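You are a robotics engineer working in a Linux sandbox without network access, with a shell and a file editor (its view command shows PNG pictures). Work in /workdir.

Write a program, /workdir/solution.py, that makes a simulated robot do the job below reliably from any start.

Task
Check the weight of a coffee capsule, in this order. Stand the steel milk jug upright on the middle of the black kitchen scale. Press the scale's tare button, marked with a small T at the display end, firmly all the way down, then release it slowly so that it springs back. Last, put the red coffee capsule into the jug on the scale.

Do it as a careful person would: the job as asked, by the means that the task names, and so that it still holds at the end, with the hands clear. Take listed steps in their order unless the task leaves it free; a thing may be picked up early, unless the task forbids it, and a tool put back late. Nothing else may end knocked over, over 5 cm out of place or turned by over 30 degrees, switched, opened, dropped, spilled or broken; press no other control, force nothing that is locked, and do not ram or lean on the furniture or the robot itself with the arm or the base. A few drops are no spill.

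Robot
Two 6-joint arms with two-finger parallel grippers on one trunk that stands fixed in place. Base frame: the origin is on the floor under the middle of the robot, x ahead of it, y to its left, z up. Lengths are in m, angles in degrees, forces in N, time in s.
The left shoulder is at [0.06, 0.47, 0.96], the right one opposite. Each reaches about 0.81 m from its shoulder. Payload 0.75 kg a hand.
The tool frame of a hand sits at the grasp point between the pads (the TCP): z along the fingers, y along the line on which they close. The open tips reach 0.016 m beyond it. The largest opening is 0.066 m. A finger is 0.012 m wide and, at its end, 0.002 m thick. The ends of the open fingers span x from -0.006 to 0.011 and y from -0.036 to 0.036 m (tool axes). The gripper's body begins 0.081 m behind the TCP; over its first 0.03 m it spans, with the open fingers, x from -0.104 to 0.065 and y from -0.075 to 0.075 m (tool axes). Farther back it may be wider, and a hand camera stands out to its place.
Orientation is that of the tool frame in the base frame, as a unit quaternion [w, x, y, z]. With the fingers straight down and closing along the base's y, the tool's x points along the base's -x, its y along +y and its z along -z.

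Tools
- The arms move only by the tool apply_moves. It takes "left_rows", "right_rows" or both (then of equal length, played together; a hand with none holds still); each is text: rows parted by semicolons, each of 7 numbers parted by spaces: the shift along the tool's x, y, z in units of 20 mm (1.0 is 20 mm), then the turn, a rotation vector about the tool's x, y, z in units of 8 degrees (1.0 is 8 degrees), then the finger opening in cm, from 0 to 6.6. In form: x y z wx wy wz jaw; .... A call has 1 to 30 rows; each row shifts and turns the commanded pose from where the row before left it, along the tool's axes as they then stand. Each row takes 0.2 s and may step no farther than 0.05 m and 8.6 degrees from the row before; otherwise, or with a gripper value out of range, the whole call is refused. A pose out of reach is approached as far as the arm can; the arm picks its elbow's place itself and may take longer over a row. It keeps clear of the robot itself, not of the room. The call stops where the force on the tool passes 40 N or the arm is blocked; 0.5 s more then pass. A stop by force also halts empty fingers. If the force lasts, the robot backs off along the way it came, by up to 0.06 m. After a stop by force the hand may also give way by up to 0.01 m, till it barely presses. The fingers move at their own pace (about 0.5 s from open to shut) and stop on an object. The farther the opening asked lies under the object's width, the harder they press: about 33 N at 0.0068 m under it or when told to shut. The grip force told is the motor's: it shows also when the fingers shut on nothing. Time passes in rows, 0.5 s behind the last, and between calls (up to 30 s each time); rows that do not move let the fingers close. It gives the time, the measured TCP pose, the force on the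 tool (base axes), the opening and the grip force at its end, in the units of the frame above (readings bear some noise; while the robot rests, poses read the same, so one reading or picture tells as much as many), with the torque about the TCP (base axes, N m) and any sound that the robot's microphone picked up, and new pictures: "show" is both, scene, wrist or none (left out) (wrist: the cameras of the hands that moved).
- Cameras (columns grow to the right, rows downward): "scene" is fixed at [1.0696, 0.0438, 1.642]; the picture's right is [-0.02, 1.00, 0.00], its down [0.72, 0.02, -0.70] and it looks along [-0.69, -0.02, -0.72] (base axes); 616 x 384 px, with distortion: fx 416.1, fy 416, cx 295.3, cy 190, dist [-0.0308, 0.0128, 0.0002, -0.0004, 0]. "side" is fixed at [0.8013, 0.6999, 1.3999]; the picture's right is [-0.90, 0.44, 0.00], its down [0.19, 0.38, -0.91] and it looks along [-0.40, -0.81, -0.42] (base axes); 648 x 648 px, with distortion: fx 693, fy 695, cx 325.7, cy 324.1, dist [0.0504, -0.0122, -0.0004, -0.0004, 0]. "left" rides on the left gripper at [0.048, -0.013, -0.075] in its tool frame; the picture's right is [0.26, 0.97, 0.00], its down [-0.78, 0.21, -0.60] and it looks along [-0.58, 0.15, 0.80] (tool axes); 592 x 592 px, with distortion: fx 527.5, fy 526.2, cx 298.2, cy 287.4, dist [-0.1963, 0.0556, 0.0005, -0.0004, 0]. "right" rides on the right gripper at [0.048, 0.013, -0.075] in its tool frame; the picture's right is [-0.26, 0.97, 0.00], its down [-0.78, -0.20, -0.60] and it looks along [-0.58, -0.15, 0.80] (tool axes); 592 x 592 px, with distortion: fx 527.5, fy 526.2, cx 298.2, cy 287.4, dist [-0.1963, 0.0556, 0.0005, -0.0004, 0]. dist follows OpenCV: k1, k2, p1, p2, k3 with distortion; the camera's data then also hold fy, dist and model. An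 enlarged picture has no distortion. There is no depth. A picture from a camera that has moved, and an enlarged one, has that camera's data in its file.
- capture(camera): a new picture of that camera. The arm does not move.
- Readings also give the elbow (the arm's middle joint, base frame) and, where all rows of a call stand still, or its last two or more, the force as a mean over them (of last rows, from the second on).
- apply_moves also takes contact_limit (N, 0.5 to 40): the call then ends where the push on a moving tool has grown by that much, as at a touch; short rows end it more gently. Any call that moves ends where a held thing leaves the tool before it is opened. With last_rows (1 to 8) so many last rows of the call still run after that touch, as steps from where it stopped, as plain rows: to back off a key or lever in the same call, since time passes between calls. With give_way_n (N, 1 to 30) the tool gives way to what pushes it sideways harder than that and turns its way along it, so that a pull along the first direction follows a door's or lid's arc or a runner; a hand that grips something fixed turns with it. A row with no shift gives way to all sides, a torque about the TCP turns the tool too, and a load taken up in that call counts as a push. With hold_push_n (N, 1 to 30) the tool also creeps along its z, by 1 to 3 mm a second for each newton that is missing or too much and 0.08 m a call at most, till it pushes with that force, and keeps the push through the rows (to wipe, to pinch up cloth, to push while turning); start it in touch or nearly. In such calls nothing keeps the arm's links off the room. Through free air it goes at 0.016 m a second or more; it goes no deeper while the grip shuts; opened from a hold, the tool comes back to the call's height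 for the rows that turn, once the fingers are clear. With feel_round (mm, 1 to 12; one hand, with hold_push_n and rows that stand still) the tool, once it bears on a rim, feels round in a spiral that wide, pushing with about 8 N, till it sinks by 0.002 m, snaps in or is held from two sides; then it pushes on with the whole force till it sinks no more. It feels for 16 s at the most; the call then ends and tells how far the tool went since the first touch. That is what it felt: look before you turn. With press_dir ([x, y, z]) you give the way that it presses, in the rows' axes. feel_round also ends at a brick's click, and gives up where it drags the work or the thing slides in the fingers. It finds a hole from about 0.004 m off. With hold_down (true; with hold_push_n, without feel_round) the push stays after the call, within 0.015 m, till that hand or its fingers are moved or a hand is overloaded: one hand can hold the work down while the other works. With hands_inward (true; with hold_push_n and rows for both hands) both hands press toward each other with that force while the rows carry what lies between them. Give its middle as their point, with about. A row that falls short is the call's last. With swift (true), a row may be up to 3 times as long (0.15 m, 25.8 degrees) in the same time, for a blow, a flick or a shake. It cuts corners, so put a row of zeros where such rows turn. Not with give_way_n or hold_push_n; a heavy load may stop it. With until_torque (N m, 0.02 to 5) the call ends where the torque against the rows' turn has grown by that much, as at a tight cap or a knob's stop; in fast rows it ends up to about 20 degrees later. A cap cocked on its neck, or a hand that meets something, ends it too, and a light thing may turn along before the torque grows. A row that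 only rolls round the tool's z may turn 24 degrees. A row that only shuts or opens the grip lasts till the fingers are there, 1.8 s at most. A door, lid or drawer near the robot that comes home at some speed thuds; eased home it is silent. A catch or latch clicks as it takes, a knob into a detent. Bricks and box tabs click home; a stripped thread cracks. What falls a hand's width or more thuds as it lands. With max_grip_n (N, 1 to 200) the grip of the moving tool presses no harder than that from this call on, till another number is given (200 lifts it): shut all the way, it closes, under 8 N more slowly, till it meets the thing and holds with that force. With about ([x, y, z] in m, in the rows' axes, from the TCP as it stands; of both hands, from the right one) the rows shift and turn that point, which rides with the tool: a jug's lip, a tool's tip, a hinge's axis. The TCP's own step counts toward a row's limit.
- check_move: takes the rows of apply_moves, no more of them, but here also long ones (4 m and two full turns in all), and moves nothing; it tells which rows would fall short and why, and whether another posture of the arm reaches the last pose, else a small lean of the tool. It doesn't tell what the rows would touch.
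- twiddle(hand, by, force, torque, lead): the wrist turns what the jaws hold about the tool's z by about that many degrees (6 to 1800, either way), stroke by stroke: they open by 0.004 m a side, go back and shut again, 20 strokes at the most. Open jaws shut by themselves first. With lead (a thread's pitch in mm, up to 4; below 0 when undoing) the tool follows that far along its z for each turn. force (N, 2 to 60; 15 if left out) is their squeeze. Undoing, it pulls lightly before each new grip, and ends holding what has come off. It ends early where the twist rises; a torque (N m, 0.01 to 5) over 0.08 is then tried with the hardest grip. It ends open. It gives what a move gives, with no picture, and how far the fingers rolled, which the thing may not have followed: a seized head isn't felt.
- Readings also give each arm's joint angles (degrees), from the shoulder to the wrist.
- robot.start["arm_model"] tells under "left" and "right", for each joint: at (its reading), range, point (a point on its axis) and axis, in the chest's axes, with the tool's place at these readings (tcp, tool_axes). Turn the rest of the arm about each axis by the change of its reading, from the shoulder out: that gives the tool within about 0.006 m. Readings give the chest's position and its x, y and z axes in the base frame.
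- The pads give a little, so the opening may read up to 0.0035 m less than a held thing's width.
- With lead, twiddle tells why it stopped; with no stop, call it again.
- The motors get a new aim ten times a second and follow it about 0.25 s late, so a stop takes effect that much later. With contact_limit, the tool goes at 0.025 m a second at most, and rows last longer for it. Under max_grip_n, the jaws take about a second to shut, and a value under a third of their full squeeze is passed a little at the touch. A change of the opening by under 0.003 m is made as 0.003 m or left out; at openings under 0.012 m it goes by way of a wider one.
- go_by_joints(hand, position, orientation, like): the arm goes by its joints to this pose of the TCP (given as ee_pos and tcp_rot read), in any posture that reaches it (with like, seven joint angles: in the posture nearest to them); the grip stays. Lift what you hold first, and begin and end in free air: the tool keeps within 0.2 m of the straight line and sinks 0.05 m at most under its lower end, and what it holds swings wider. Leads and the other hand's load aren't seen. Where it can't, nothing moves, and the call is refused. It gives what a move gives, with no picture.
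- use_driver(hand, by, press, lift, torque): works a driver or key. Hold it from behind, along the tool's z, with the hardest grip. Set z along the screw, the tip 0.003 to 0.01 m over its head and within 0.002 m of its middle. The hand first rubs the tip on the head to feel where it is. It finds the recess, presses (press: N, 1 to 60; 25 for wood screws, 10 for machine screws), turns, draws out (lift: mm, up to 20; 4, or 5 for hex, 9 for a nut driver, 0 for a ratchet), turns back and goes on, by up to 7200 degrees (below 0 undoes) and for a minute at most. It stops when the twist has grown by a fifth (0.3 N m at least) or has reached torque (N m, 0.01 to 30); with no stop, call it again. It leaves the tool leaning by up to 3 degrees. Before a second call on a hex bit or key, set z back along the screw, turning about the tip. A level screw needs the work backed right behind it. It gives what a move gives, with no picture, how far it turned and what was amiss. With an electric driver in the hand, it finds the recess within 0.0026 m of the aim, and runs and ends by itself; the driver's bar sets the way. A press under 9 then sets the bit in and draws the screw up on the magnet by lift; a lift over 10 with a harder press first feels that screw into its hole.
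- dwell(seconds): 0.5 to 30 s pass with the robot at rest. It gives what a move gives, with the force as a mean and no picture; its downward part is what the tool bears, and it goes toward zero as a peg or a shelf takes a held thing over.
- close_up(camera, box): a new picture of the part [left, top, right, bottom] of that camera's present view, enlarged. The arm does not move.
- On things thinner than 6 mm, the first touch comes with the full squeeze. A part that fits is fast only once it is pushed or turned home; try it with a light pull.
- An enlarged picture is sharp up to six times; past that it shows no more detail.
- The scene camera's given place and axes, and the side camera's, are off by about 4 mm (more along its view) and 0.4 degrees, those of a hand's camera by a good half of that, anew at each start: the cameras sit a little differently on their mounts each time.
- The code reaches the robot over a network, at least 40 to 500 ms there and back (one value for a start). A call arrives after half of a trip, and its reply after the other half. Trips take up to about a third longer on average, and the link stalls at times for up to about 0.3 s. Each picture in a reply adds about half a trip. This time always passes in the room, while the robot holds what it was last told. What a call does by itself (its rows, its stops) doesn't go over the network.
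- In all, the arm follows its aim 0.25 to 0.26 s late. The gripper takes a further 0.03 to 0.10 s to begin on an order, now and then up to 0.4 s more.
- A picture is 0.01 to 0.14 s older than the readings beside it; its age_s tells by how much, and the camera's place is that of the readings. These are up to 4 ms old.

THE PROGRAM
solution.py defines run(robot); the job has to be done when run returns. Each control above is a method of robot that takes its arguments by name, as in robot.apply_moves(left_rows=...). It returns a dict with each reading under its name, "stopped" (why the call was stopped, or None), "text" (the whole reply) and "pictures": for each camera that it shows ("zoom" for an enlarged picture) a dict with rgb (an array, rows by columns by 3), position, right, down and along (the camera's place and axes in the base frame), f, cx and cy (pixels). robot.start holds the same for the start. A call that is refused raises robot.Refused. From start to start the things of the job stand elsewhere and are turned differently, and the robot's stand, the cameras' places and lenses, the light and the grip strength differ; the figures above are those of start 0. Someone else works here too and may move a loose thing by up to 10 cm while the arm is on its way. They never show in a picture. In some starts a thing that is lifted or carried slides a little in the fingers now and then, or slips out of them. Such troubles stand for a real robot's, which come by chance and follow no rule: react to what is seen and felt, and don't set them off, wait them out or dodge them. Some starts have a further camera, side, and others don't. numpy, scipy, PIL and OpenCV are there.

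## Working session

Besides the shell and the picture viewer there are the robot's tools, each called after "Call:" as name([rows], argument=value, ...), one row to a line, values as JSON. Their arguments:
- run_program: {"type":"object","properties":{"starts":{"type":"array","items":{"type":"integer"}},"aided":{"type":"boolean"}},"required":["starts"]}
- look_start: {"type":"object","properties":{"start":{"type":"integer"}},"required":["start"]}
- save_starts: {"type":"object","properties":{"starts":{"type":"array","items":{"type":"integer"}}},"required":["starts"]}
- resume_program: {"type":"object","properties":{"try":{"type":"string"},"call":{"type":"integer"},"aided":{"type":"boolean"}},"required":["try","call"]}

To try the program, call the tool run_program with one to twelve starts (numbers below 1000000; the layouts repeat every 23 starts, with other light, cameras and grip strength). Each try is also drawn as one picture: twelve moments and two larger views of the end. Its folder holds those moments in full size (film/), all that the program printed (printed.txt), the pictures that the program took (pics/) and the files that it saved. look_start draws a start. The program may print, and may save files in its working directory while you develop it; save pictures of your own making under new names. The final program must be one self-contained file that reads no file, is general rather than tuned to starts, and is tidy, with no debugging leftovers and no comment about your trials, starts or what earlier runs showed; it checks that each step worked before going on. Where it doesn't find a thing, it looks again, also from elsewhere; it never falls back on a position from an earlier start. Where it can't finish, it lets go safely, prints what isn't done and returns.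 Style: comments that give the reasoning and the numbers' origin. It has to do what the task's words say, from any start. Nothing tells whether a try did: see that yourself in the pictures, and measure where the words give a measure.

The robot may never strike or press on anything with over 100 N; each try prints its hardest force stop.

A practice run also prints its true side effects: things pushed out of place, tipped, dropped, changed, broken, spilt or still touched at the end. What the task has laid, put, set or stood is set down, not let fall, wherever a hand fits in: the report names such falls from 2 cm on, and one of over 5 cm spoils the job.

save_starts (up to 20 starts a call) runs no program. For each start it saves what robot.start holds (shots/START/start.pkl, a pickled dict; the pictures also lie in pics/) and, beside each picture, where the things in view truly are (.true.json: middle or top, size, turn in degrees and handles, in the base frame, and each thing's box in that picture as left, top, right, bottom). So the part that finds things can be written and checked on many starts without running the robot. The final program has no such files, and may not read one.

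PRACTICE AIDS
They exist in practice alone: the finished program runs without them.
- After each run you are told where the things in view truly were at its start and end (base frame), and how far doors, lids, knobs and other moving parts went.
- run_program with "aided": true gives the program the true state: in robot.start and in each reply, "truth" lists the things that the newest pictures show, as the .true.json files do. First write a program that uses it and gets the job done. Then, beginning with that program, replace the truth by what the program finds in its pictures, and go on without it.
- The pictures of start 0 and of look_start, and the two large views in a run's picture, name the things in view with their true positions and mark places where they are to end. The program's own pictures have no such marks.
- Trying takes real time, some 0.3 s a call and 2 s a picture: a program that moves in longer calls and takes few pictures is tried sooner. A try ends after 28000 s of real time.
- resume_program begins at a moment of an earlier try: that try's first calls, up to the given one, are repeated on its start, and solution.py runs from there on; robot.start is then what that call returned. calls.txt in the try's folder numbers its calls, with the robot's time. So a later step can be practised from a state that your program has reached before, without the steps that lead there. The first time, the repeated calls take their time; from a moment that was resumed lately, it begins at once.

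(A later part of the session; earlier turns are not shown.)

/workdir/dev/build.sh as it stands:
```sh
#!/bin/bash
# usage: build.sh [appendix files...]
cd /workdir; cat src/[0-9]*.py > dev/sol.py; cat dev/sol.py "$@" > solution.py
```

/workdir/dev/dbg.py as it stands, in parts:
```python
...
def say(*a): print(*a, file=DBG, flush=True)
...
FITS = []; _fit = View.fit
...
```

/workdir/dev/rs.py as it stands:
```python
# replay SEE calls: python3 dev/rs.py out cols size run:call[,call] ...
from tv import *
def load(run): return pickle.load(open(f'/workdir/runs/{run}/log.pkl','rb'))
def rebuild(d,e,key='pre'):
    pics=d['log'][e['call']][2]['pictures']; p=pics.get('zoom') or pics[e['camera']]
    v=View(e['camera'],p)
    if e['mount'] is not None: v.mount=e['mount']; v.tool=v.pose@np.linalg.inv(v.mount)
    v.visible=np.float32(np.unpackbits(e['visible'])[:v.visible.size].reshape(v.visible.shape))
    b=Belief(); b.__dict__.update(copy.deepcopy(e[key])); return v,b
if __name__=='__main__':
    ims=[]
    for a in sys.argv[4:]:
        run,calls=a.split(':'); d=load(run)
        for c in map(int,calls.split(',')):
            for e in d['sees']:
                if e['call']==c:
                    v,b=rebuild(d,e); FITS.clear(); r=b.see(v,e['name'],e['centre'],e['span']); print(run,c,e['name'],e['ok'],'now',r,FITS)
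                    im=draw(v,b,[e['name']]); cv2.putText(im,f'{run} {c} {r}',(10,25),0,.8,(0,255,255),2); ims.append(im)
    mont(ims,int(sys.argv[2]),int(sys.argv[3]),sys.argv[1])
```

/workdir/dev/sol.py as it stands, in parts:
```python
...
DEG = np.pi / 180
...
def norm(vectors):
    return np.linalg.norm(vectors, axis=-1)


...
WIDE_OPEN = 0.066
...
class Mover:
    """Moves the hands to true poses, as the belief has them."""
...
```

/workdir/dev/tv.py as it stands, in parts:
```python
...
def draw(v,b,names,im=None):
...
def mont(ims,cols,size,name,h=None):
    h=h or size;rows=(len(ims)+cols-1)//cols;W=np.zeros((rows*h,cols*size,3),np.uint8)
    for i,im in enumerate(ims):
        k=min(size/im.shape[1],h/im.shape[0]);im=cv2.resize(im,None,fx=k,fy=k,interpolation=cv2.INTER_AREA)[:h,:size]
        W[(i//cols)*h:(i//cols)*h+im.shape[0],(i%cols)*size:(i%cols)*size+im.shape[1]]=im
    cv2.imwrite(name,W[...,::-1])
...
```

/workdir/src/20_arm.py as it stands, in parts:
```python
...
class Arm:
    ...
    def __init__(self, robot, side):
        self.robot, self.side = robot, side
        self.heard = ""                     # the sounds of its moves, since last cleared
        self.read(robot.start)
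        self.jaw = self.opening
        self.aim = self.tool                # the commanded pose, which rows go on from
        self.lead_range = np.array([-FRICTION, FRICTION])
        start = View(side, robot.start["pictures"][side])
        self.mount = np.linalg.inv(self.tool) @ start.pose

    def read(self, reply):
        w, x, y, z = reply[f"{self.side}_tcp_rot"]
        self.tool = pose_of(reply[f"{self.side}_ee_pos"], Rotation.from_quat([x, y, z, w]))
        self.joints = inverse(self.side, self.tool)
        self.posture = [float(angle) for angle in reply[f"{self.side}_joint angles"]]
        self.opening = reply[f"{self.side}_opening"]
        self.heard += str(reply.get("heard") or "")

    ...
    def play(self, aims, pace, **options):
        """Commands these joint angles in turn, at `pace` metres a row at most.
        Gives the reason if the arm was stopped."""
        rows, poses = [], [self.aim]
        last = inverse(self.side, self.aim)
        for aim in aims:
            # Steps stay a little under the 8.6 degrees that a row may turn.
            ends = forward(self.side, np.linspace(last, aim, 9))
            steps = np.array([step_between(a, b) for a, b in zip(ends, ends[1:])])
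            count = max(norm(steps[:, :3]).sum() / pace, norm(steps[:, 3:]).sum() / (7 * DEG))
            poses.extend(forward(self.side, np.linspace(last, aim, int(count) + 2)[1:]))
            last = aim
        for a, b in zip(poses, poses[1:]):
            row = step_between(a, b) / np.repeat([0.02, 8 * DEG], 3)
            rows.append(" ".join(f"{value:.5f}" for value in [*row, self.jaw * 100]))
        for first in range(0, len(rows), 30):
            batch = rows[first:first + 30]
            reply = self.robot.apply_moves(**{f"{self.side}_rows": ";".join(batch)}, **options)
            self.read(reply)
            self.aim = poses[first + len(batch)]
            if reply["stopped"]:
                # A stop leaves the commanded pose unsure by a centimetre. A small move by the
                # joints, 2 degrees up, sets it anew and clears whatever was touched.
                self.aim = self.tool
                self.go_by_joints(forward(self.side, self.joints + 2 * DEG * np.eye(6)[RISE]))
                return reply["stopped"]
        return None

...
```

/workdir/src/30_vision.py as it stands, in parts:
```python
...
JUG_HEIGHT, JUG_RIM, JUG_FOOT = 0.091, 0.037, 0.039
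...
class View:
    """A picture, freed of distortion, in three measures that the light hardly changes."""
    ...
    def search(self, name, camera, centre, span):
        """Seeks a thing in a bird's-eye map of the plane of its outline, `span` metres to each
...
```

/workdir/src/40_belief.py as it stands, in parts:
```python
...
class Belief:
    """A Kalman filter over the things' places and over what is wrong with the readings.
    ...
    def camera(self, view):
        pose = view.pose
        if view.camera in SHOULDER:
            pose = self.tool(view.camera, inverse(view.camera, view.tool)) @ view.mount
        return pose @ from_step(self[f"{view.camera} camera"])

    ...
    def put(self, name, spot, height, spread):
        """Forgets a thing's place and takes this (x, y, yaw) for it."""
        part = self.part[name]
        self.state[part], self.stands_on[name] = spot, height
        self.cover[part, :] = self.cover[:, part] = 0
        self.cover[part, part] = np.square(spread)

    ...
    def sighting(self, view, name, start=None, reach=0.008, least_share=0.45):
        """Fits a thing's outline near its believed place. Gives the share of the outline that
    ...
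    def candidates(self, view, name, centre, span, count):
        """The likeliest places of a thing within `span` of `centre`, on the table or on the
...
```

View /workdir/runs/015_start11/film.png

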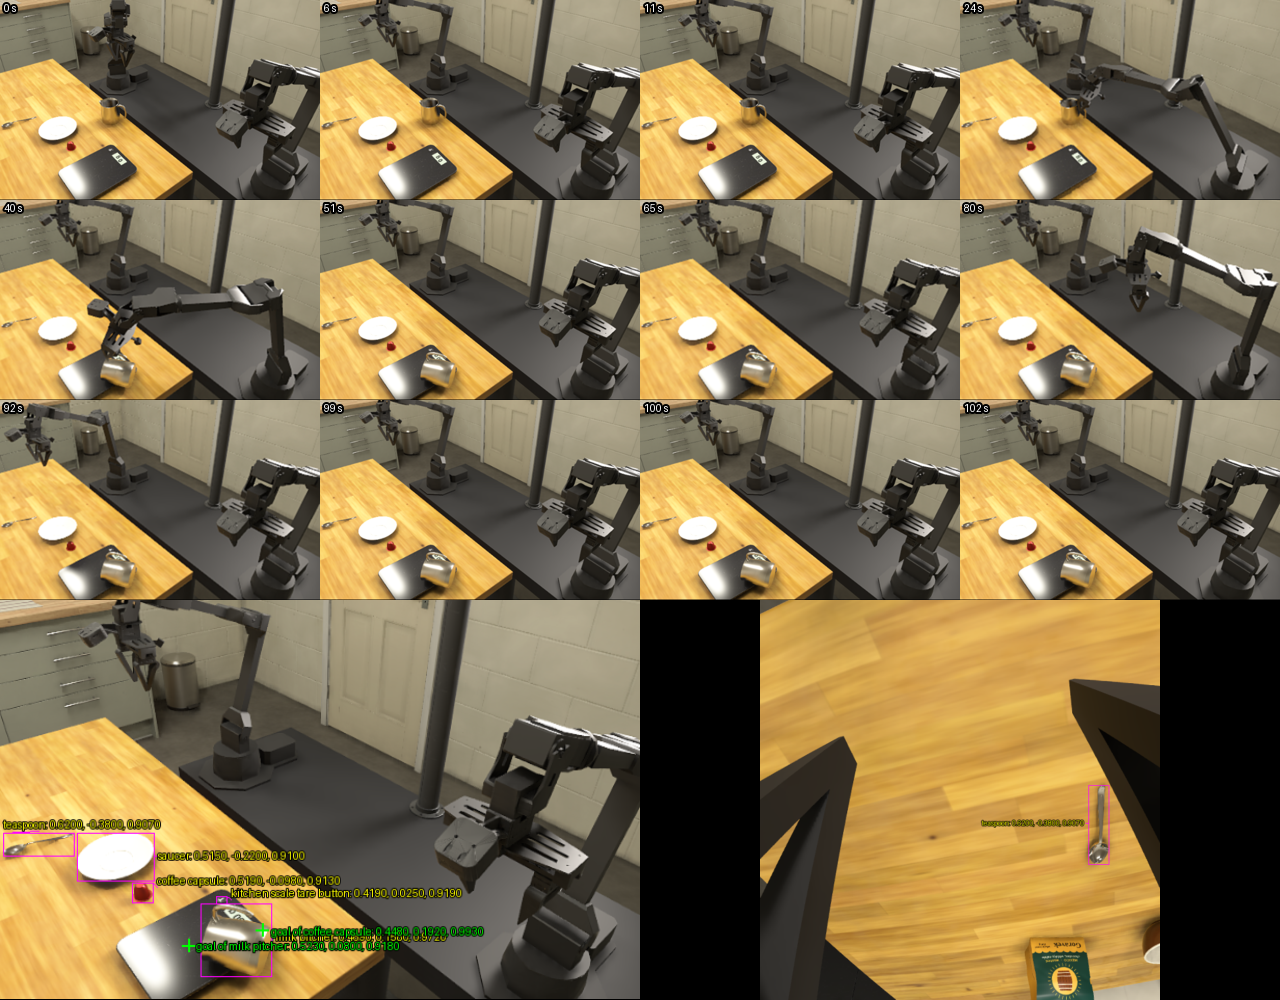

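```bash
cd /workdir; cat dev/tv.py; cd dev; python3 rs.py m0.png 3 520 015_start1:18 015_start11:69 015_start4:31,50 015_start11:33,35; ls ../runs/015_start1/pics | head -30
```

```text
import sys,pickle,json,time; sys.path.insert(0,'/workdir/dev')
from sol import *
np.set_printoptions(linewidth=200,suppress=True,precision=2)
def truth(things):
    out={}
    for t in things:
        y=t.get('yaw',0)*DEG
        if t['name']=='milk pitcher': out['jug']=np.r_[np.array(t['centre'][:2])-.0175*np.array([np.cos(y),np.sin(y)]),y]
        if t['name']=='coffee capsule': out['capsule']=np.r_[t['centre'][:2],0]
        if t['name']=='kitchen scale pan': y+=np.pi/2; out['scale']=np.r_[np.array(t['top'][:2])-.018*np.array([np.cos(y),np.sin(y)]),y]
    return out
def err(b,n,t): d=b[n]-t[n]; return np.array([d[0]*1000,d[1]*1000,0 if n=='capsule' else wrap(d[2])/DEG])
def draw(v,b,names,im=None):
    im=np.uint8(v.rgb*(0.5+0.5*v.visible[...,None])) if im is None else im
    for n in names:
        if n not in b.stands_on: continue
        T=np.linalg.inv(b.camera(v))@b.thing(n)
        for e in OUTLINE[n](np.linalg.inv(T)[:3,3]):
            for u in v.project(place(T,e[1])):
                if abs(u).max()<3000: cv2.circle(im,tuple(int(a) for a in np.round(u*8)),10,(0,255,0),-1,shift=3)
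    return im
def mont(ims,cols,size,name,h=None):
    h=h or size;rows=(len(ims)+cols-1)//cols;W=np.zeros((rows*h,cols*size,3),np.uint8)
    for i,im in enumerate(ims):
        k=min(size/im.shape[1],h/im.shape[0]);im=cv2.resize(im,None,fx=k,fy=k,interpolation=cv2.INTER_AREA)[:h,:size]
        W[(i//cols)*h:(i//cols)*h+im.shape[0],(i%cols)*size:(i%cols)*size+im.shape[1]]=im
    cv2.imwrite(name,W[...,::-1])
FITS=[]
_fit=View.fit
def fit(s,*a):
    r=_fit(s,*a); FITS.append((round(float(r[2]),2),round(float(r[3]),2))); return r
View.fit=fit
015_start1 18 jug moved now moved [(0.58, 1.0), (0.21, 1.0), (0.12, 0.89)]
015_start11 69 jug moved now moved [(0.59, 1.0), (0.25, 1.0), (0.21, 1.0)]
015_start4 31 jug there now there [(0.7, 1.0), (0.46, 1.0), (0.05, 1.0), (0.11, 0.99)]
015_start4 50 jug there now there [(0.59, 1.0), (0.48, 1.0), (0.06, 0.9), (0.14, 0.99)]
015_start11 33 jug None now None [(0.0, 0.0), (0.1, 1.0), (0.12, 0.79), (0.06, 0.89), (0.0, 0.0)]
015_start11 35 jug None now None [(0.03, 1.0), (0.2, 1.0), (0.17, 1.0), (0.09, 1.0), (0.23, 1.0)]
000_left.json
000_left.png
000_right.json
000_right.png
000_scene.json
000_scene.png
000_side.json
000_side.png
003_scene.json
003_scene.png
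004_zoom.json
004_zoom.png
005_scene.json
005_scene.png
006_zoom.json
006_zoom.png
008_zoom.json
008_zoom.png
009_zoom.json
009_zoom.png
010_zoom.json
010_zoom.png
011_zoom.json
011_zoom.png
012_zoom.json
012_zoom.png
013_side.json
013_side.png
016_left.json
016_left.png
```

View /workdir/dev/m0.png

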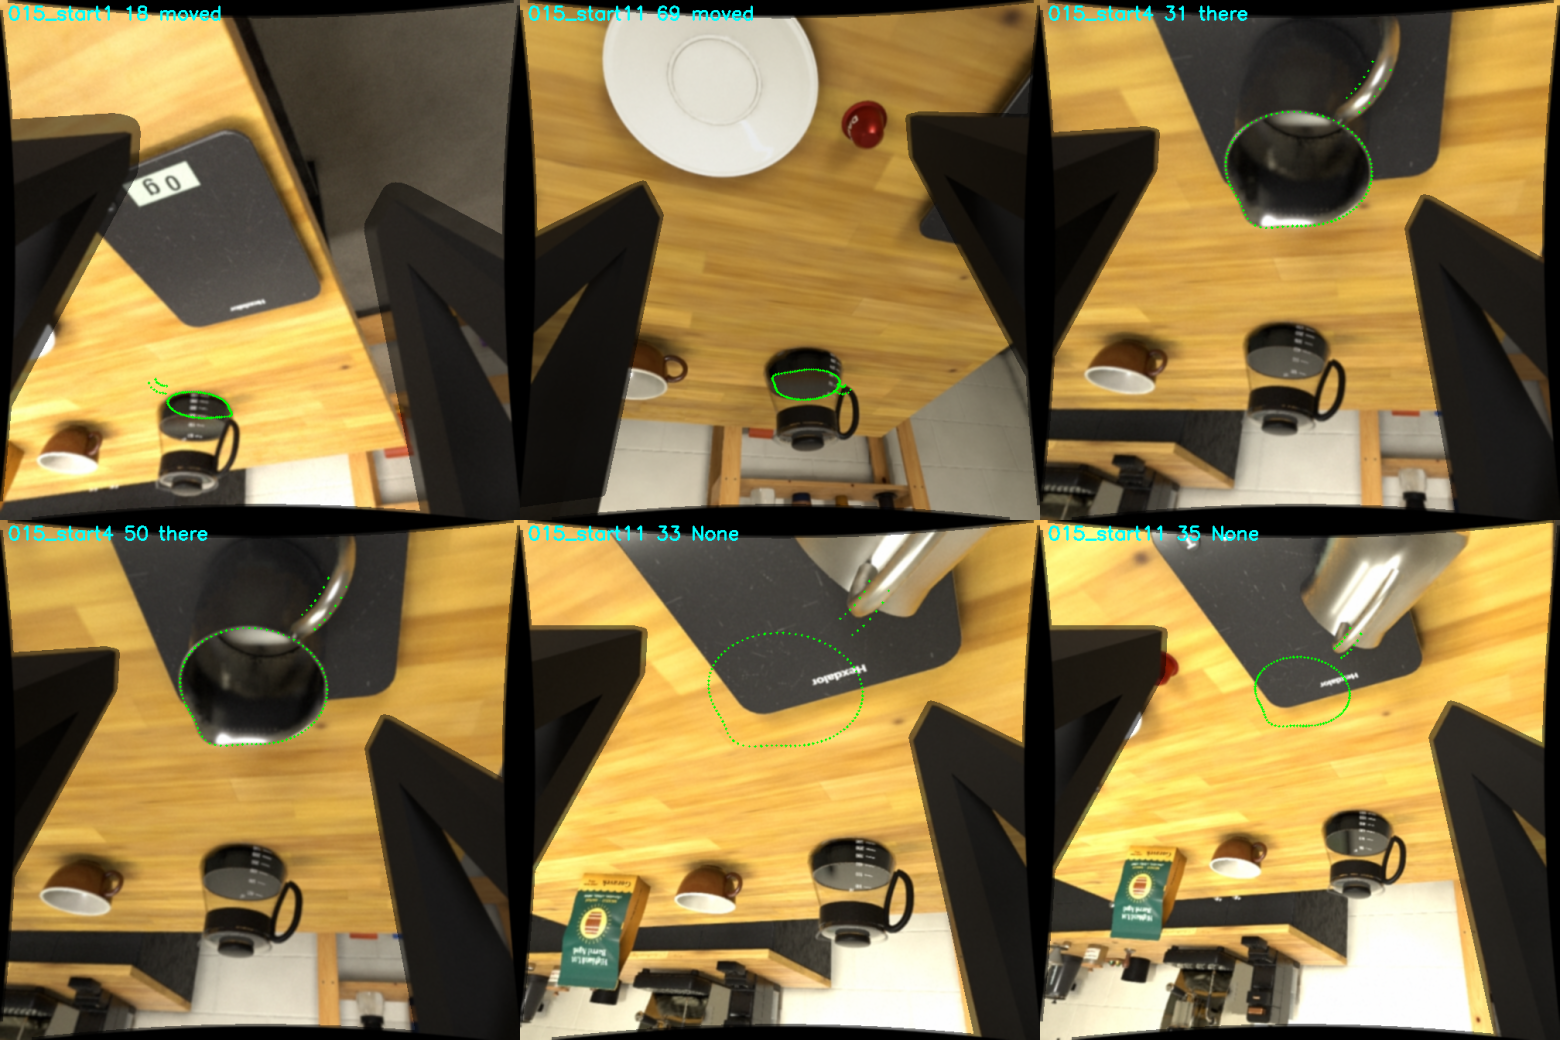

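```bash
cd /workdir/dev; cat > x3.py <<'E'
from rs import *
d=load('015_start1'); e=[e for e in d['sees'] if e['call']==6][0]
b=Belief(); b.__dict__.update(copy.deepcopy(e['pre']))
v=View('scene',d['log'][5][2]['pictures']['scene'])
grid,sc,yaws=v.search('jug',b.camera(v),np.r_[.5,0,b.table+JUG_HEIGHT],.5)
print(b.candidates(v,'jug',np.array([.5,0]),.5,10)); t=e['truth']['jug']; print(t)
near=norm(grid[...,:2]-t[:2])<.02; print(sc[near].max(), sc.max())
b.put('jug',t,0,b.LOST)
im=draw(v,b,['jug'])
mont([np.uint8(v.rgb),np.uint8(v.white*255)[...,None].repeat(3,2),np.uint8(np.clip(sc/sc.max(),0,1)*255)[...,None].repeat(3,2),cv2.resize(np.uint8(v.rgb)[120:260,200:340],None,fx=4,fy=4)],2,700,'m0.png',470)
E
python3 x3.py
```

```text
[(array([ 0.32, -0.12,  1.4 ]), np.float64(0.0)), (array([0.59, 0.  , 2.79]), np.float64(0.018)), (array([0.6 , 0.08, 0.52]), np.float64(0.018)), (array([0.72, 0.01, 4.71]), np.float64(0.0)), (array([0.71, 0.09, 1.92]), np.float64(0.0)), (array([ 0.31, -0.33,  5.06]), np.float64(0.0)), (array([ 0.31, -0.21,  2.27]), np.float64(0.0)), (array([ 0.31, -0.49,  5.24]), np.float64(0.0)), (array([ 0.02, -0.04,  0.17]), np.float64(0.0)), (array([0.59, 0.04, 1.05]), np.float64(0.018))]
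[ 0.33 -0.12 -2.36]
35.260498 35.260498
```

View /workdir/dev/m0.png

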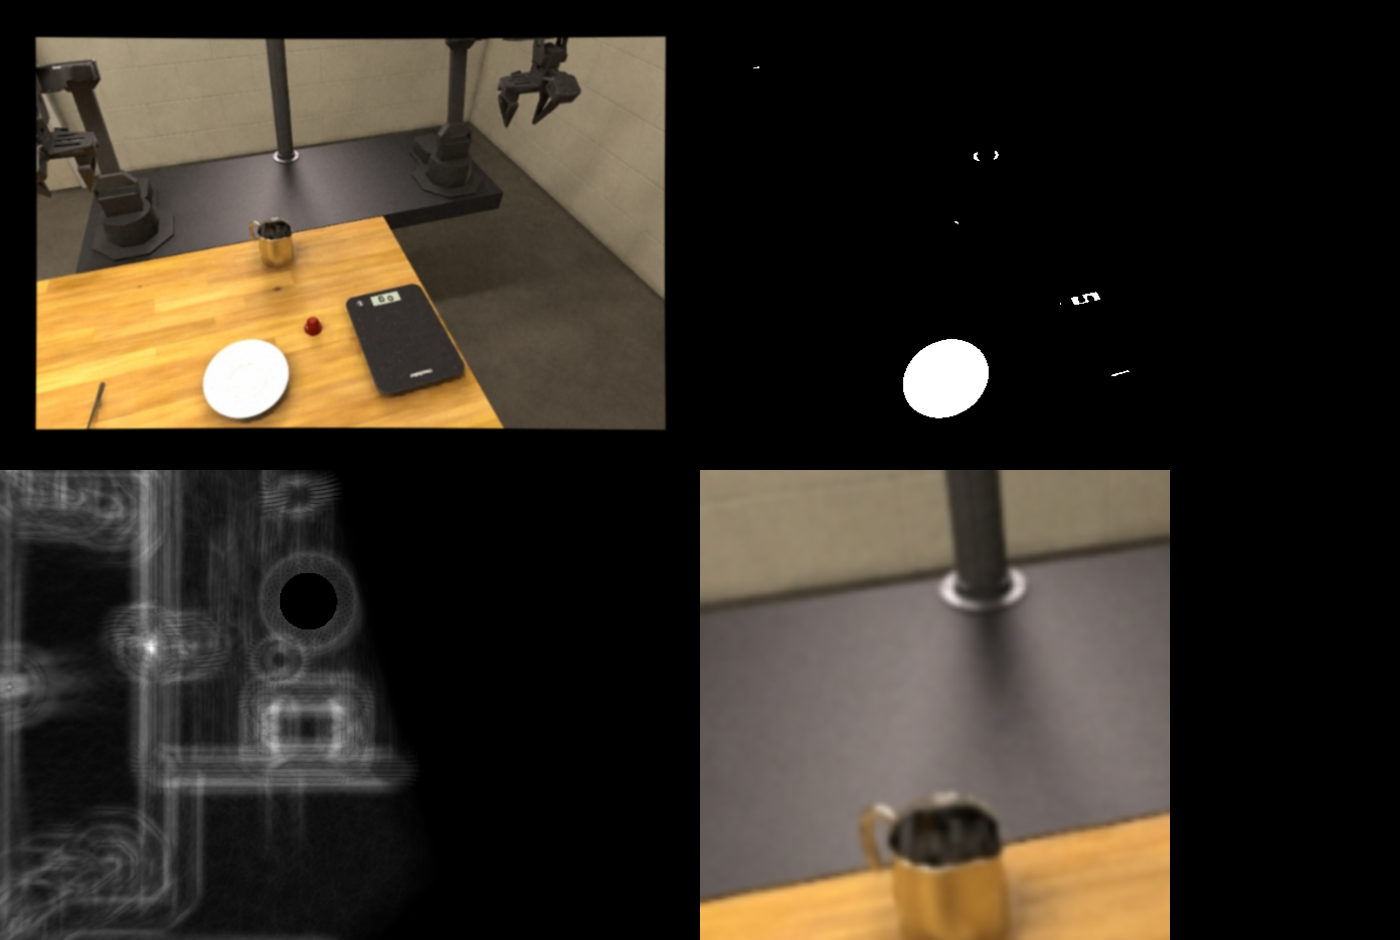

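```bash
cd /workdir/dev; cat > x3.py <<'E'
from rs import *
d=load('015_start1'); e=[e for e in d['sees'] if e['call']==6][0]
v,b=rebuild(d,e); print(e['centre'],e['span'],d['log'][6][1])
grid,sc,yaws=v.search('jug',b.camera(v),e['centre'],.05)
print(b.candidates(v,'jug',e['centre'],.05,5)); t=e['truth']['jug']; print(t)
b.put('jug',t,0,b.LOST)
print(b.sighting(v,'jug')[0], FITS)
im=draw(v,b,['jug'])
mont([im,np.uint8(v.white*255)[...,None].repeat(3,2),np.uint8(np.clip(sc/sc.max(),0,1)*255)[...,None].repeat(3,2)],3,500,'m0.png',500)
E
python3 x3.py
```

```text
[ 0.32 -0.12  0.98] 0.05 {'camera': 'scene', 'box': [186, 142, 279, 235]}
[(array([ 0.33, -0.12,  1.4 ]), np.float64(0.0)), (array([ 0.3 , -0.14,  5.76]), np.float64(0.0)), (array([ 0.31, -0.17,  2.27]), np.float64(0.0)), (array([ 0.32, -0.08,  0.  ]), np.float64(0.0)), (array([ 0.34, -0.14,  4.71]), np.float64(0.0))]
[ 0.33 -0.12 -2.36]
0.5673076923076923 [(0.57, 1.0)]
```

View /workdir/dev/m0.png

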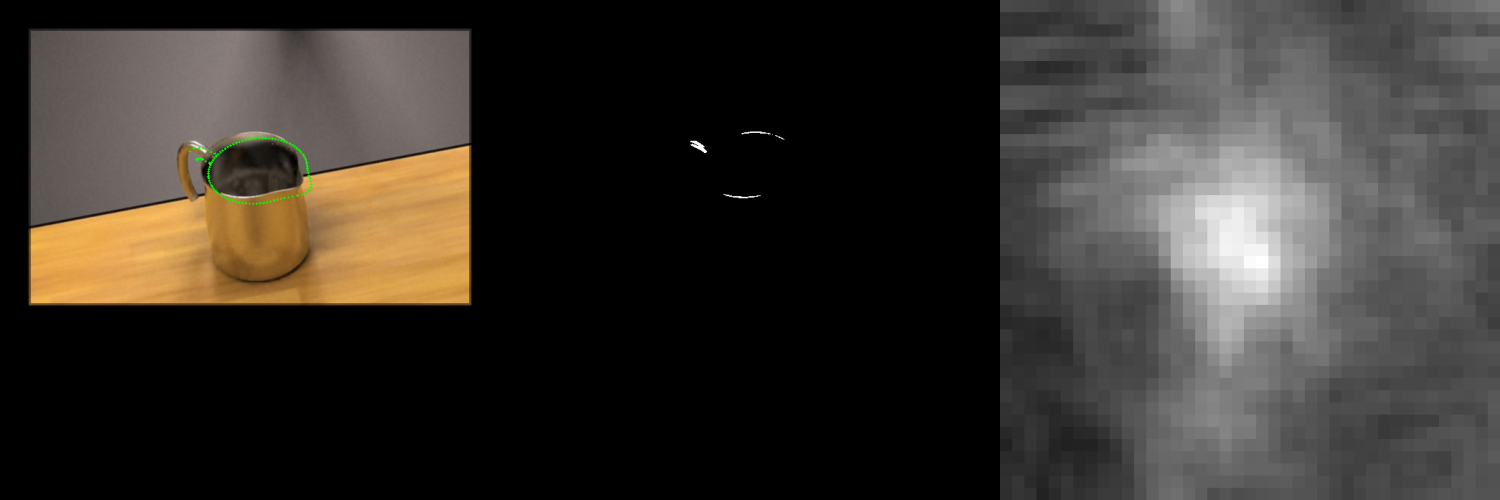

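```bash
cd /workdir; python3 - <<'E'
def sub(f,a,b):
    s=open(f).read(); assert s.count(a)==1,(f,a,s.count(a)); open(f,'w').write(s.replace(a,b))
sub('src/20_arm.py','self.jaw = self.opening','self.jaw = WIDE_OPEN')
sub('src/20_arm.py','count = max(norm(steps[:, :3]).sum() / pace, norm(steps[:, 3:]).sum() / (7 * DEG))','count = len(steps) * max(norm(steps[:, :3]).max() / pace,\n                                     norm(steps[:, 3:]).max() / (7 * DEG))')
E
cat > dev/a_rim.py <<'E'

_ag = all_grasps
def all_grasps(name):
    w, c = _ag(name)
    if name == 'jug': c = c.copy(); c[:13] += 5; c[13:] -= 1
    return w, c
E
cat > dev/a_watch.py <<'E'

_f2 = Mover.follow
def _watch(s, arm, path, *a, **k):
    try: _f2(s, arm, path, *a, **k)
    finally:
        if arm.jaw == 0 and (arm.opening > .001 or 'jug' not in s.belief.stands_on or 'capsule' not in s.belief.stands_on) and not s.loaded:
            s.robot.capture(camera='scene'); t = SPY[0].truth
            say('   WATCH jug', t['jug'][:2] * 1000, round(t['jug'][2] / DEG), t['jugzt'], 'cap', t['capsule'][:2] * 1000, t['capzt'], 'open', arm.opening)
Mover.follow = _watch
E
dev/build.sh dev/dbg.py dev/a_rim.py dev/a_watch.py
```

```text
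(no output)
```

Call:
run_program(starts=[0,11,13,14,15,16], aided=true)

```text
start 0: the program ran to its end; ended at 964 s after 598 calls; force stops 0; side effects: none; picture: runs/016_start0/film.png
truly, at the start (base frame, m): milk pitcher middle [0.426, -0.132, 0.945], turned -67.0 degrees; kitchen scale pan top [0.673, 0.18, 0.918], turned -90.0 degrees; kitchen scale tare button middle [0.569, 0.125, 0.919], slid to -0.0 (shut 0.0, open 0.002); coffee capsule middle [0.556, -0.076, 0.913], turned 91.0 degrees
truly, at the end (base frame, m): milk pitcher middle [0.371, -0.142, 0.945], turned 121.0 degrees; kitchen scale pan top [0.673, 0.18, 0.918], turned -90.0 degrees; kitchen scale tare button middle [0.569, 0.125, 0.919], slid to -0.0 (shut 0.0, open 0.002); coffee capsule middle [0.556, -0.076, 0.913], turned 91.0 degrees
truly, parts that move: kitchen scale tare button slides from 0 (shut) to 2 (open) mm: -0 at the start, -0 to -0 on the way, -0 at the end
Trouble: the right arm stopped in row 7 (right hand): the held thing left the tool; the commanded pose is now the measured one.
Trouble: the right arm stopped in row 5 (right hand): the held thing left the tool; the commanded pose is now the measured one.
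Trouble: the right arm stopped in row 6 (right hand): the held thing left the tool; the commanded pose is now the measured one.
Trouble: the right arm stopped in row 5 (right hand): the held thing left the tool; the commanded pose is now the measured one.
Not done: the jug is not on the middle of the scale; the scale is not tared; the capsule is not in the jug.

start 11: the program ran to its end; ended at 715 s after 512 calls; force stops 0; side effects: none; picture: runs/016_start11/film.png
truly, at the start (base frame, m): milk pitcher middle [0.299, -0.134, 0.945], turned 124.0 degrees; kitchen scale pan top [0.523, 0.08, 0.918], turned -90.0 degrees; kitchen scale tare button middle [0.419, 0.025, 0.919], slid to -0.0 (shut 0.0, open 0.002); coffee capsule middle [0.519, -0.098, 0.913], turned 15.0 degrees; saucer middle [0.515, -0.22, 0.91], turned -90.0 degrees; kitchen scale middle [0.505, 0.08, 0.909], turned -90.0 degrees
truly, at the end (base frame, m): milk pitcher middle [0.324, -0.117, 0.945], turned 120.0 degrees; kitchen scale pan top [0.523, 0.08, 0.918], turned -90.0 degrees; kitchen scale tare button middle [0.419, 0.025, 0.919], slid to -0.0 (shut 0.0, open 0.002); coffee capsule middle [0.519, -0.098, 0.913], turned 15.0 degrees; saucer middle [0.515, -0.22, 0.91], turned -90.0 degrees; teaspoon middle [0.62, -0.38, 0.907], turned -6.0 degrees
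truly, parts that move: kitchen scale tare button slides from 0 (shut) to 2 (open) mm: -0 at the start, -0 to -0 on the way, -0 at the end
Trouble: the jug has been moved.
Trouble: the right arm stopped in row 7 (right hand): the held thing left the tool; the commanded pose is now the measured one.
Trouble: the right arm stopped in row 7 (right hand): the held thing left the tool; the commanded pose is now the measured one.
Trouble: the jug has been moved.
Trouble: the right arm stopped in row 2 (right hand): the held thing left the tool; the commanded pose is now the measured one.
Trouble: the right arm stopped in row 7 (right hand): the held thing left the tool; the commanded pose is now the measured one.
Trouble: the jug has been moved.
Not done: the jug is not on the middle of the scale; the scale is not tared; the capsule is not in the jug.

start 13: the program ran to its end; ended at 800 s after 625 calls; force stops 0; side effects: none; picture: runs/016_start13/film.png
truly, at the start (base frame, m): milk pitcher middle [0.363, 0.065, 0.945], turned 26.0 degrees; kitchen scale pan top [0.628, 0.245, 0.918], turned -90.0 degrees; kitchen scale tare button middle [0.524, 0.19, 0.919], slid to -0.0 (shut 0.0, open 0.002); coffee capsule middle [0.508, 0.034, 0.913], turned 56.0 degrees; kitchen scale middle [0.61, 0.245, 0.909], turned -90.0 degrees
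truly, at the end (base frame, m): milk pitcher middle [0.384, 0.16, 0.945], turned 134.0 degrees; kitchen scale pan top [0.628, 0.245, 0.918], turned -90.0 degrees; kitchen scale tare button middle [0.524, 0.19, 0.919], slid to -0.0 (shut 0.0, open 0.002); coffee capsule middle [0.508, 0.034, 0.913], turned 56.0 degrees
truly, parts that move: kitchen scale tare button slides from 0 (shut) to 2 (open) mm: -0 at the start, -0 to -0 on the way, -0 at the end
Trouble: the jug has been moved.
Not done: the jug is not on the middle of the scale; the scale is not tared; the capsule is not in the jug.

start 14: the program ran to its end; ended at 720 s after 571 calls; force stops 0; side effects: none; picture: runs/016_start14/film.png
truly, at the start (base frame, m): milk pitcher middle [0.428, -0.113, 0.945], turned -17.0 degrees; kitchen scale pan top [0.628, 0.084, 0.918], turned -90.0 degrees; kitchen scale tare button middle [0.524, 0.029, 0.919], slid to -0.0 (shut 0.0, open 0.002); coffee capsule middle [0.627, -0.051, 0.913], turned -116.0 degrees; kitchen scale middle [0.61, 0.084, 0.909], turned -90.0 degrees
truly, at the end (base frame, m): milk pitcher middle [0.35, -0.109, 0.945], turned 121.0 degrees; kitchen scale pan top [0.628, 0.084, 0.918], turned -90.0 degrees; kitchen scale tare button middle [0.524, 0.029, 0.919], slid to -0.0 (shut 0.0, open 0.002); coffee capsule middle [0.627, -0.051, 0.913], turned -116.0 degrees; teaspoon middle [0.62, -0.48, 0.907], turned -6.0 degrees
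truly, parts that move: kitchen scale tare button slides from 0 (shut) to 2 (open) mm: -0 at the start, -0 to -0 on the way, -0 at the end
Not done: the jug is not on the middle of the scale; the scale is not tared; the capsule is not in the jug.

start 15: the program ran to its end; ended at 750 s after 548 calls; force stops 0; side effects: none; picture: runs/016_start15/film.png
truly, at the start (base frame, m): milk pitcher middle [0.521, -0.041, 0.945], turned 91.0 degrees; kitchen scale pan top [0.694, 0.18, 0.918], turned -90.0 degrees; kitchen scale tare button middle [0.59, 0.125, 0.919], slid to -0.0 (shut 0.0, open 0.002); coffee capsule middle [0.617, 0.025, 0.913], turned 54.0 degrees
truly, at the end (base frame, m): milk pitcher middle [0.287, -0.038, 0.945], turned 121.0 degrees; kitchen scale pan top [0.694, 0.18, 0.918], turned -90.0 degrees; kitchen scale tare button middle [0.59, 0.125, 0.919], slid to -0.0 (shut 0.0, open 0.002); coffee capsule middle [0.617, 0.025, 0.913], turned 54.0 degrees
truly, parts that move: kitchen scale tare button slides from 0 (shut) to 2 (open) mm: -0 at the start, -0 to -0 on the way, -0 at the end
Trouble: the jug is not in the fingers.
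Trouble: the right arm stopped in row 1 (right hand): the held thing left the tool; the commanded pose is now the measured one.
Trouble: the left arm stopped in row 1 (left hand): the held thing left the tool; the commanded pose is now the measured one.
Trouble: the right arm stopped in row 7 (right hand): the held thing left the tool; the commanded pose is now the measured one.
Not done: the jug is not on the middle of the scale; the scale is not tared; the capsule is not in the jug.

start 16: the program ran to its end; ended at 136 s after 87 calls; force stops 0; side effects: none; picture: runs/016_start16/film.png
truly, at the start (base frame, m): milk pitcher middle [0.371, -0.087, 0.945], turned -143.0 degrees; kitchen scale pan top [0.547, 0.13, 0.918], turned -90.0 degrees; kitchen scale tare button middle [0.443, 0.075, 0.919], slid to -0.0 (shut 0.0, open 0.002); coffee capsule middle [0.347, 0.033, 0.913], turned 88.0 degrees; saucer middle [0.539, -0.17, 0.91], turned -90.0 degrees
truly, at the end (base frame, m): milk pitcher middle [0.552, 0.105, 0.963], turned -82.0 degrees; kitchen scale tare button middle [0.443, 0.075, 0.919], slid to -0.0 (shut 0.0, open 0.002); coffee capsule middle [0.547, 0.129, 0.936], turned 49.0 degrees
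truly, parts that move: kitchen scale tare button slides from 0 (shut) to 2 (open) mm: -0 at the start, -0 to 2 on the way, -0 at the end
Done.
```

```bash
cd /workdir; for s in 0 11 13 14 15 16; do echo == $s; grep -E 'WATCH|STOP|TROUBLE|GRASP' runs/016_start$s/debug.txt | awk '/GRASP/{printf "\n%s %s ", $2,$5} /WATCH/{match($0,/\([0-9.]+, [0-9]+\)/); printf "%s o%s ", substr($0,RSTART,RLENGTH), $NF*1000} /STOP/{printf "STOP "} /TROUBLE/{printf "T "}' | head -26; echo; done
```

```text
== 0

#19 3.0 STOP (0.945, 0) o0 T (0.945, 0) o0 (0.945, 0) o0 
#38 2.6 (1.0, 7) o2.6 (0.994, 5) o2.6 (0.96, 1) o2.6 (0.946, 1) o2.6 
#61 3.0 (0.998, 5) o2.6 (1.0, 6) o2.6 (0.958, 2) o2.6 (0.946, 2) o2.6 
#84 3.0 (0.991, 2) o2.6 (0.994, 1) o2.6 (0.955, 5) o2.6 (0.945, 0) o3.3 
#109 3.0 (1.001, 5) o3 (0.998, 4) o3 (0.955, 1) o3 (0.946, 1) o3 
#131 3.0 (1.001, 6) o3 (1.001, 6) o3 (0.963, 2) o3 (0.946, 0) o3 
#154 3.0 STOP (0.945, 0) o0 T (0.945, 0) o0 (0.945, 0) o0 
#177 3.0 (1.0, 6) o3 (0.999, 5) o3 (0.963, 1) o3 (0.945, 0) o3 
#199 3.0 (1.001, 6) o2.6 (1.005, 7) o2.6 (0.961, 2) o2.6 (0.945, 0) o3 
#223 3.0 (0.988, 2) o2.6 (0.99, 2) o2.6 (0.953, 7) o2.6 (0.946, 1) o3.3 
#247 3.0 (0.993, 3) o3 (0.995, 3) o3 (0.959, 2) o3 (0.946, 0) o3 
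#270 3.0 (0.996, 4) o3 (0.999, 4) o3 (0.95, 7) o2.6 (0.945, 0) o3.3 
#295 3.0 (0.991, 2) o2.6 (0.991, 1) o2.6 (0.949, 7) o2.2 (0.945, 0) o3.3 
#317 2.6 (0.997, 6) o2.6 (0.999, 6) o2.6 (0.963, 3) o2.6 (0.946, 3) o2.6 
#340 3.0 STOP (0.945, 0) o0 T (0.945, 0) o0 (0.945, 0) o0 
#363 3.0 (1.002, 6) o3 (0.998, 5) o3 (0.962, 1) o3 (0.945, 0) o3 
#386 3.0 STOP (0.945, 0) o0 T (0.945, 0) o0 (0.945, 0) o0 
#428 3.0 (1.0, 8) o2.6 (1.0, 7) o2.6 (0.961, 3) o2.6 (0.947, 4) o2.6 
#451 3.0 (0.996, 5) o3 (1.0, 5) o3 (0.959, 1) o3 (0.946, 0) o3 
#473 3.0 (0.977, 6) o2.2 (0.975, 6) o2.2 (0.946, 2) o2.2 (0.945, 0) o2.2 
#497 3.0 (0.996, 3) o3 (0.996, 3) o3 (0.955, 3) o3 (0.946, 0) o3 
#519 3.0 (0.999, 6) o2.6 (1.0, 7) o2.6 (0.964, 2) o2.6 (0.946, 0) o2.6 
#541 3.0 (0.998, 6) o3 (0.999, 6) o3 (0.959, 1) o3 (0.946, 0) o3 
#563 3.0 (0.994, 5) o2.6 (0.999, 5) o2.6 (0.96, 1) o2.6 (0.946, 0) o3 
#586 2.6 (0.998, 6) o2.6 (1.0, 6) o2.6 (0.96, 1) o2.6 (0.946, 0) o2.6 
== 11
T 
#25 2.9 STOP (0.945, 0) o0 T (0.945, 0) o0 (0.945, 0) o0 
#44 2.6 (0.974, 15) o2.9 (0.975, 15) o2.9 (0.951, 11) o2.9 (0.945, 0) o4.2 
#67 2.6 (0.99, 5) o2.6 (0.993, 6) o2.6 (0.962, 2) o2.6 (0.946, 0) o2.6 
#89 2.9 (0.99, 5) o2.9 (0.992, 6) o2.9 (0.959, 2) o2.9 (0.946, 0) o2.9 
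#111 2.6 STOP (0.945, 0) o0 T (0.945, 0) o0 (0.945, 0) o0 
#130 2.9 (0.99, 6) o2.9 (0.991, 7) o2.6 (0.957, 2) o2.6 (0.945, 0) o2.9 
#153 2.9 (0.989, 6) o2.9 (0.99, 6) o2.9 (0.961, 3) o2.9 (0.946, 0) o2.9 T 
#184 2.9 (0.99, 6) o2.9 (0.992, 6) o2.9 (0.962, 3) o2.9 (0.946, 0) o2.9 
#206 2.6 (0.975, 16) o3.2 (0.975, 16) o3.2 (0.951, 11) o3.2 (0.945, 0) o4.5 
#228 2.6 (0.993, 5) o2.6 (0.995, 6) o2.6 (0.962, 1) o2.6 (0.946, 1) o2.6 
#250 2.6 (0.994, 5) o2.6 (0.995, 6) o2.6 (0.958, 1) o2.6 (0.946, 1) o2.6 
#272 2.6 (0.993, 5) o2.6 (0.993, 6) o2.6 (0.961, 2) o2.6 (0.946, 1) o2.6 
#295 2.6 (0.993, 6) o2.6 (0.994, 6) o2.6 (0.959, 1) o2.6 (0.946, 1) o2.6 
#317 2.6 (0.992, 6) o2.6 STOP (0.945, 0) o0 T (0.945, 0) o0 (0.945, 0) o0 
#338 2.6 STOP (0.945, 0) o0 T (0.945, 0) o0 (0.945, 0) o0 T 
#365 2.9 (0.993, 4) o2.6 (0.995, 5) o2.6 (0.963, 2) o2.6 (0.946, 3) o2.6 
#389 2.6 (0.992, 6) o2.6 (0.995, 6) o2.6 (0.962, 2) o2.6 (0.946, 1) o2.6 
#412 2.9 (0.969, 17) o2.2 (0.97, 17) o2.2 (0.947, 3) o2.6 (0.946, 0) o2.9 
#434 2.9 (0.995, 5) o2.9 (0.999, 5) o2.9 (0.961, 1) o2.6 (0.946, 2) o2.6 
#456 2.9 (0.991, 5) o2.6 (0.993, 6) o2.6 (0.959, 1) o2.6 (0.946, 1) o2.6 
#478 2.6 (0.99, 5) o2.6 (0.991, 6) o2.6 (0.96, 2) o2.6 (0.945, 0) o2.6 
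#500 2.6 (0.994, 6) o2.6 (0.992, 6) o2.6 (0.957, 1) o2.6 (0.946, 1) o2.6 
== 13

#19 3.2 (0.999, 3) o2.8 (0.992, 7) o2.8 (0.957, 3) o2.8 (0.946, 1) o2.8 
#44 2.8 (0.989, 7) o2.8 (0.994, 8) o2.8 (0.958, 4) o2.8 (0.946, 0) o2.8 
#69 3.2 (0.987, 8) o2.8 (0.988, 8) o2.8 (0.954, 6) o2.8 (0.946, 0) o3.2 
#95 3.2 (0.986, 7) o3.2 (0.989, 7) o3.2 (0.954, 4) o3.2 (0.946, 0) o3.2 
#119 2.8 (0.996, 7) o2.8 (0.993, 7) o2.8 (0.96, 2) o2.8 (0.946, 0) o2.8 
#143 2.8 (0.991, 6) o2.8 (0.992, 7) o2.8 (0.962, 3) o2.8 (0.946, 0) o2.8 
#169 3.2 (0.988, 7) o2.8 (0.989, 7) o2.8 (0.96, 5) o2.8 (0.946, 0) o3.2 
#193 3.2 (0.99, 7) o2.8 (0.991, 7) o2.8 (0.959, 3) o2.8 (0.946, 0) o2.8 
#220 3.2 (0.987, 7) o2.8 (0.991, 8) o2.8 (0.956, 5) o2.8 (0.945, 0) o3.2 
#244 2.8 (0.997, 7) o2.8 (0.997, 7) o2.8 (0.963, 3) o2.8 (0.945, 0) o2.8 
#269 2.8 (0.992, 7) o2.8 (0.993, 7) o2.8 (0.959, 2) o2.8 (0.946, 0) o2.8 
#296 3.2 (0.985, 7) o2.8 (0.989, 7) o2.8 (0.956, 5) o2.8 (0.946, 0) o3.2 
#322 3.2 (0.99, 6) o3.2 (0.992, 7) o3.2 (0.957, 2) o3.2 (0.946, 0) o3.2 
#347 2.8 (0.993, 6) o2.8 (0.993, 6) o2.8 (0.959, 2) o2.8 (0.945, 0) o2.8 
#373 2.8 (0.985, 7) o2.8 (0.991, 8) o2.8 (0.953, 5) o2.8 (0.946, 0) o3.2 
#400 4.2 (0.985, 8) o3.8 (0.986, 8) o3.8 (0.953, 7) o3.8 (0.945, 0) o4.2 T 
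#436 2.8 (0.992, 6) o2.8 (0.994, 6) o2.8 (0.962, 2) o2.8 (0.946, 0) o2.8 
#460 2.8 (0.996, 7) o2.8 (0.991, 6) o2.8 (0.956, 3) o2.8 (0.946, 0) o2.8 
#486 2.8 (0.992, 6) o2.8 (0.994, 6) o2.8 (0.955, 3) o2.8 (0.946, 0) o2.8 
#511 2.8 (0.99, 5) o2.8 (0.996, 7) o2.8 (0.955, 2) o2.8 (0.946, 0) o2.8 
#538 2.8 (0.994, 6) o2.8 (0.994, 6) o2.8 (0.96, 2) o2.8 (0.946, 0) o2.8 
#563 3.2 (0.988, 7) o2.8 (0.991, 7) o2.8 (0.957, 4) o2.8 (0.946, 0) o3.2 
#589 3.2 (0.991, 7) o3.2 (0.995, 7) o3.2 (0.957, 3) o3.2 (0.946, 0) o3.2 
#613 2.8 (0.996, 7) o2.8 (0.99, 6) o2.8 (0.959, 3) o2.8 (0.946, 0) o2.8 
== 14

#17 2.9 (1.0, 5) o2.9 (0.994, 6) o2.9 (0.962, 3) o2.9 (0.945, 0) o2.9 
#39 2.9 (0.999, 6) o2.9 (1.001, 6) o2.9 (0.965, 2) o2.9 (0.945, 0) o2.9 
#62 2.9 (1.001, 5) o2.9 (0.997, 4) o2.9 (0.958, 0) o2.9 (0.945, 0) o2.9 
#86 3.2 (0.997, 5) o3.2 (1.0, 5) o3.2 (0.959, 1) o3.2 (0.946, 0) o3.2 
#108 3.8 (0.993, 3) o3.5 (0.997, 4) o3.5 (0.961, 1) o3.5 (0.946, 1) o3.5 
#132 3.5 (0.995, 3) o3.2 (0.997, 3) o3.2 (0.958, 2) o3.2 (0.946, 0) o3.2 
#154 2.9 (0.998, 5) o2.9 (1.0, 5) o2.9 (0.961, 1) o2.9 (0.945, 0) o2.9 
#176 3.2 (0.996, 3) o2.9 (0.996, 3) o2.9 (0.957, 2) o2.9 (0.945, 0) o2.9 
#199 2.9 (0.995, 6) o2.9 (1.0, 6) o2.9 (0.962, 2) o2.9 (0.945, 0) o2.9 
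#222 2.9 (1.0, 5) o2.9 (0.997, 5) o2.9 (0.961, 1) o2.9 (0.946, 0) o2.9 
#244 2.9 (1.001, 6) o2.9 (1.0, 7) o2.9 (0.963, 2) o2.9 (0.946, 0) o2.9 
#266 2.9 (0.998, 5) o2.9 (0.999, 4) o2.9 (0.958, 1) o2.9 (0.945, 0) o2.9 
#288 2.9 (0.998, 6) o2.9 (0.997, 5) o2.9 (0.962, 1) o2.9 (0.945, 0) o2.9 
#310 2.9 (0.998, 6) o2.9 (0.999, 6) o2.9 (0.964, 2) o2.9 (0.945, 0) o2.9 
#332 2.9 (0.996, 4) o2.9 (0.994, 4) o2.9 (0.959, 1) o2.9 (0.946, 0) o2.9 
#354 2.9 (0.998, 6) o2.9 (0.999, 6) o2.9 (0.96, 1) o2.9 (0.946, 0) o2.9 
#377 2.9 (0.996, 4) o2.9 (0.995, 3) o2.9 (0.959, 1) o2.9 (0.946, 0) o2.9 
#399 2.9 (0.995, 4) o2.9 (0.998, 5) o2.9 (0.96, 0) o2.9 (0.946, 0) o2.9 
#421 2.9 (0.998, 6) o2.9 (0.998, 6) o2.9 (0.961, 1) o2.9 (0.945, 0) o2.9 
#443 2.9 (0.996, 4) o2.9 (0.998, 5) o2.9 (0.96, 1) o2.9 (0.946, 0) o2.9 
#466 2.9 (0.995, 5) o2.9 (0.998, 5) o2.9 (0.965, 2) o2.9 (0.946, 0) o2.9 
#489 2.9 (0.997, 5) o2.9 (0.999, 6) o2.9 (0.961, 1) o2.9 (0.946, 0) o2.9 
#512 2.9 (0.998, 6) o2.9 (1.001, 6) o2.9 (0.961, 1) o2.9 (0.945, 0) o2.9 
#537 2.9 (0.996, 5) o2.9 (0.997, 5) o2.9 (0.959, 1) o2.9 (0.945, 0) o2.9 
#559 2.9 (0.994, 4) o2.9 (0.997, 5) o2.9 (0.96, 1) o2.9 (0.945, 0) o2.9 
== 15

#19 4.7 (0.951, 10) o0 T STOP (0.945, 0) o0 (0.945, 0) o0 (0.945, 0) o0 
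#43 3.5 (0.991, 5) o3.5 (0.996, 4) o3.5 (0.958, 2) o3.5 (0.947, 1) o3.5 
#65 4.0 (0.971, 10) o2.2 (0.973, 9) o2.2 (0.949, 4) o2.2 (0.945, 0) o2.5 
#87 4.0 (0.995, 4) o4 (0.996, 4) o4 (0.963, 2) o4 (0.946, 1) o4 
#109 3.0 (0.994, 4) o3 (0.994, 4) o3 (0.958, 1) o3 (0.946, 0) o3 
#131 3.2 (0.995, 4) o3.2 (0.996, 4) o3.2 (0.96, 1) o3.2 (0.946, 0) o3.2 
#154 3.5 (0.991, 4) o3.5 (0.998, 5) o3.5 (0.962, 2) o3.5 (0.946, 0) o3.5 
#176 3.5 (0.994, 5) o3.5 (0.999, 6) o3.5 (0.96, 2) o3.5 (0.946, 0) o3.5 
#198 3.2 (0.993, 4) o3.2 (0.997, 5) o3.2 (0.956, 0) o3.2 (0.946, 0) o3.2 
#220 3.0 (0.998, 7) o3 (0.996, 7) o3 (0.963, 4) o3 (0.948, 3) o3 
#242 3.0 (0.992, 4) o3 (0.998, 5) o3 (0.957, 1) o3 (0.945, 0) o3 
#264 4.3 (0.996, 5) o4.3 (1.0, 5) o4.3 (0.963, 2) o4.3 (0.946, 0) o4.3 
#287 4.3 (0.975, 7) o3.7 (0.972, 8) o3.2 (0.947, 3) o3.5 (0.945, 0) o3.5 
#310 4.3 (0.976, 14) o4.3 STOP (0.945, 0) o0 T (0.945, 0) o0 (0.945, 0) o0 
#337 2.7 (0.998, 6) o2.7 (0.999, 6) o2.7 (0.962, 1) o2.7 (0.945, 0) o2.7 
#359 2.7 (0.997, 6) o2.7 (1.0, 6) o2.7 (0.96, 2) o2.7 (0.945, 0) o2.7 
#382 3.0 (1.001, 6) o3 (0.998, 6) o3 (0.961, 1) o3 (0.946, 0) o3 
#406 3.0 (0.996, 5) o3 (0.997, 4) o3 (0.959, 1) o3 (0.945, 0) o3 
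#430 3.0 (0.994, 4) o3 (0.996, 4) o3 (0.955, 5) o2.7 (0.945, 0) o3.2 
#453 3.0 (1.003, 6) o2.7 (1.003, 6) o2.7 (0.96, 2) o2.7 (0.946, 0) o2.7 
#475 2.7 (0.997, 6) o2.7 (0.999, 6) o2.7 (0.963, 2) o2.7 (0.946, 0) o2.7 
#497 3.0 (0.996, 5) o3 (0.998, 5) o3 (0.959, 1) o3 (0.945, 0) o3 
#519 3.0 (0.995, 5) o2.7 (0.999, 6) o2.7 (0.962, 2) o2.7 (0.946, 0) o2.7 
#541 3.0 STOP (0.945, 0) o0 T (0.945, 0) o0 (0.945, 0) o0 
== 16

#20 4.1 (0.991, 4) o3.7 (0.991, 4) o3.7 (0.978, 2) o3.7 (0.964, 1) o3.7 
#63 27.8 (0.963, 0) o27.8 (0.963, 0) o27.8 (0.963, 0) o27.8 (0.963, 0) o27.8 (0.963, 0) o27.8 (0.963, 0) o27.8 
```

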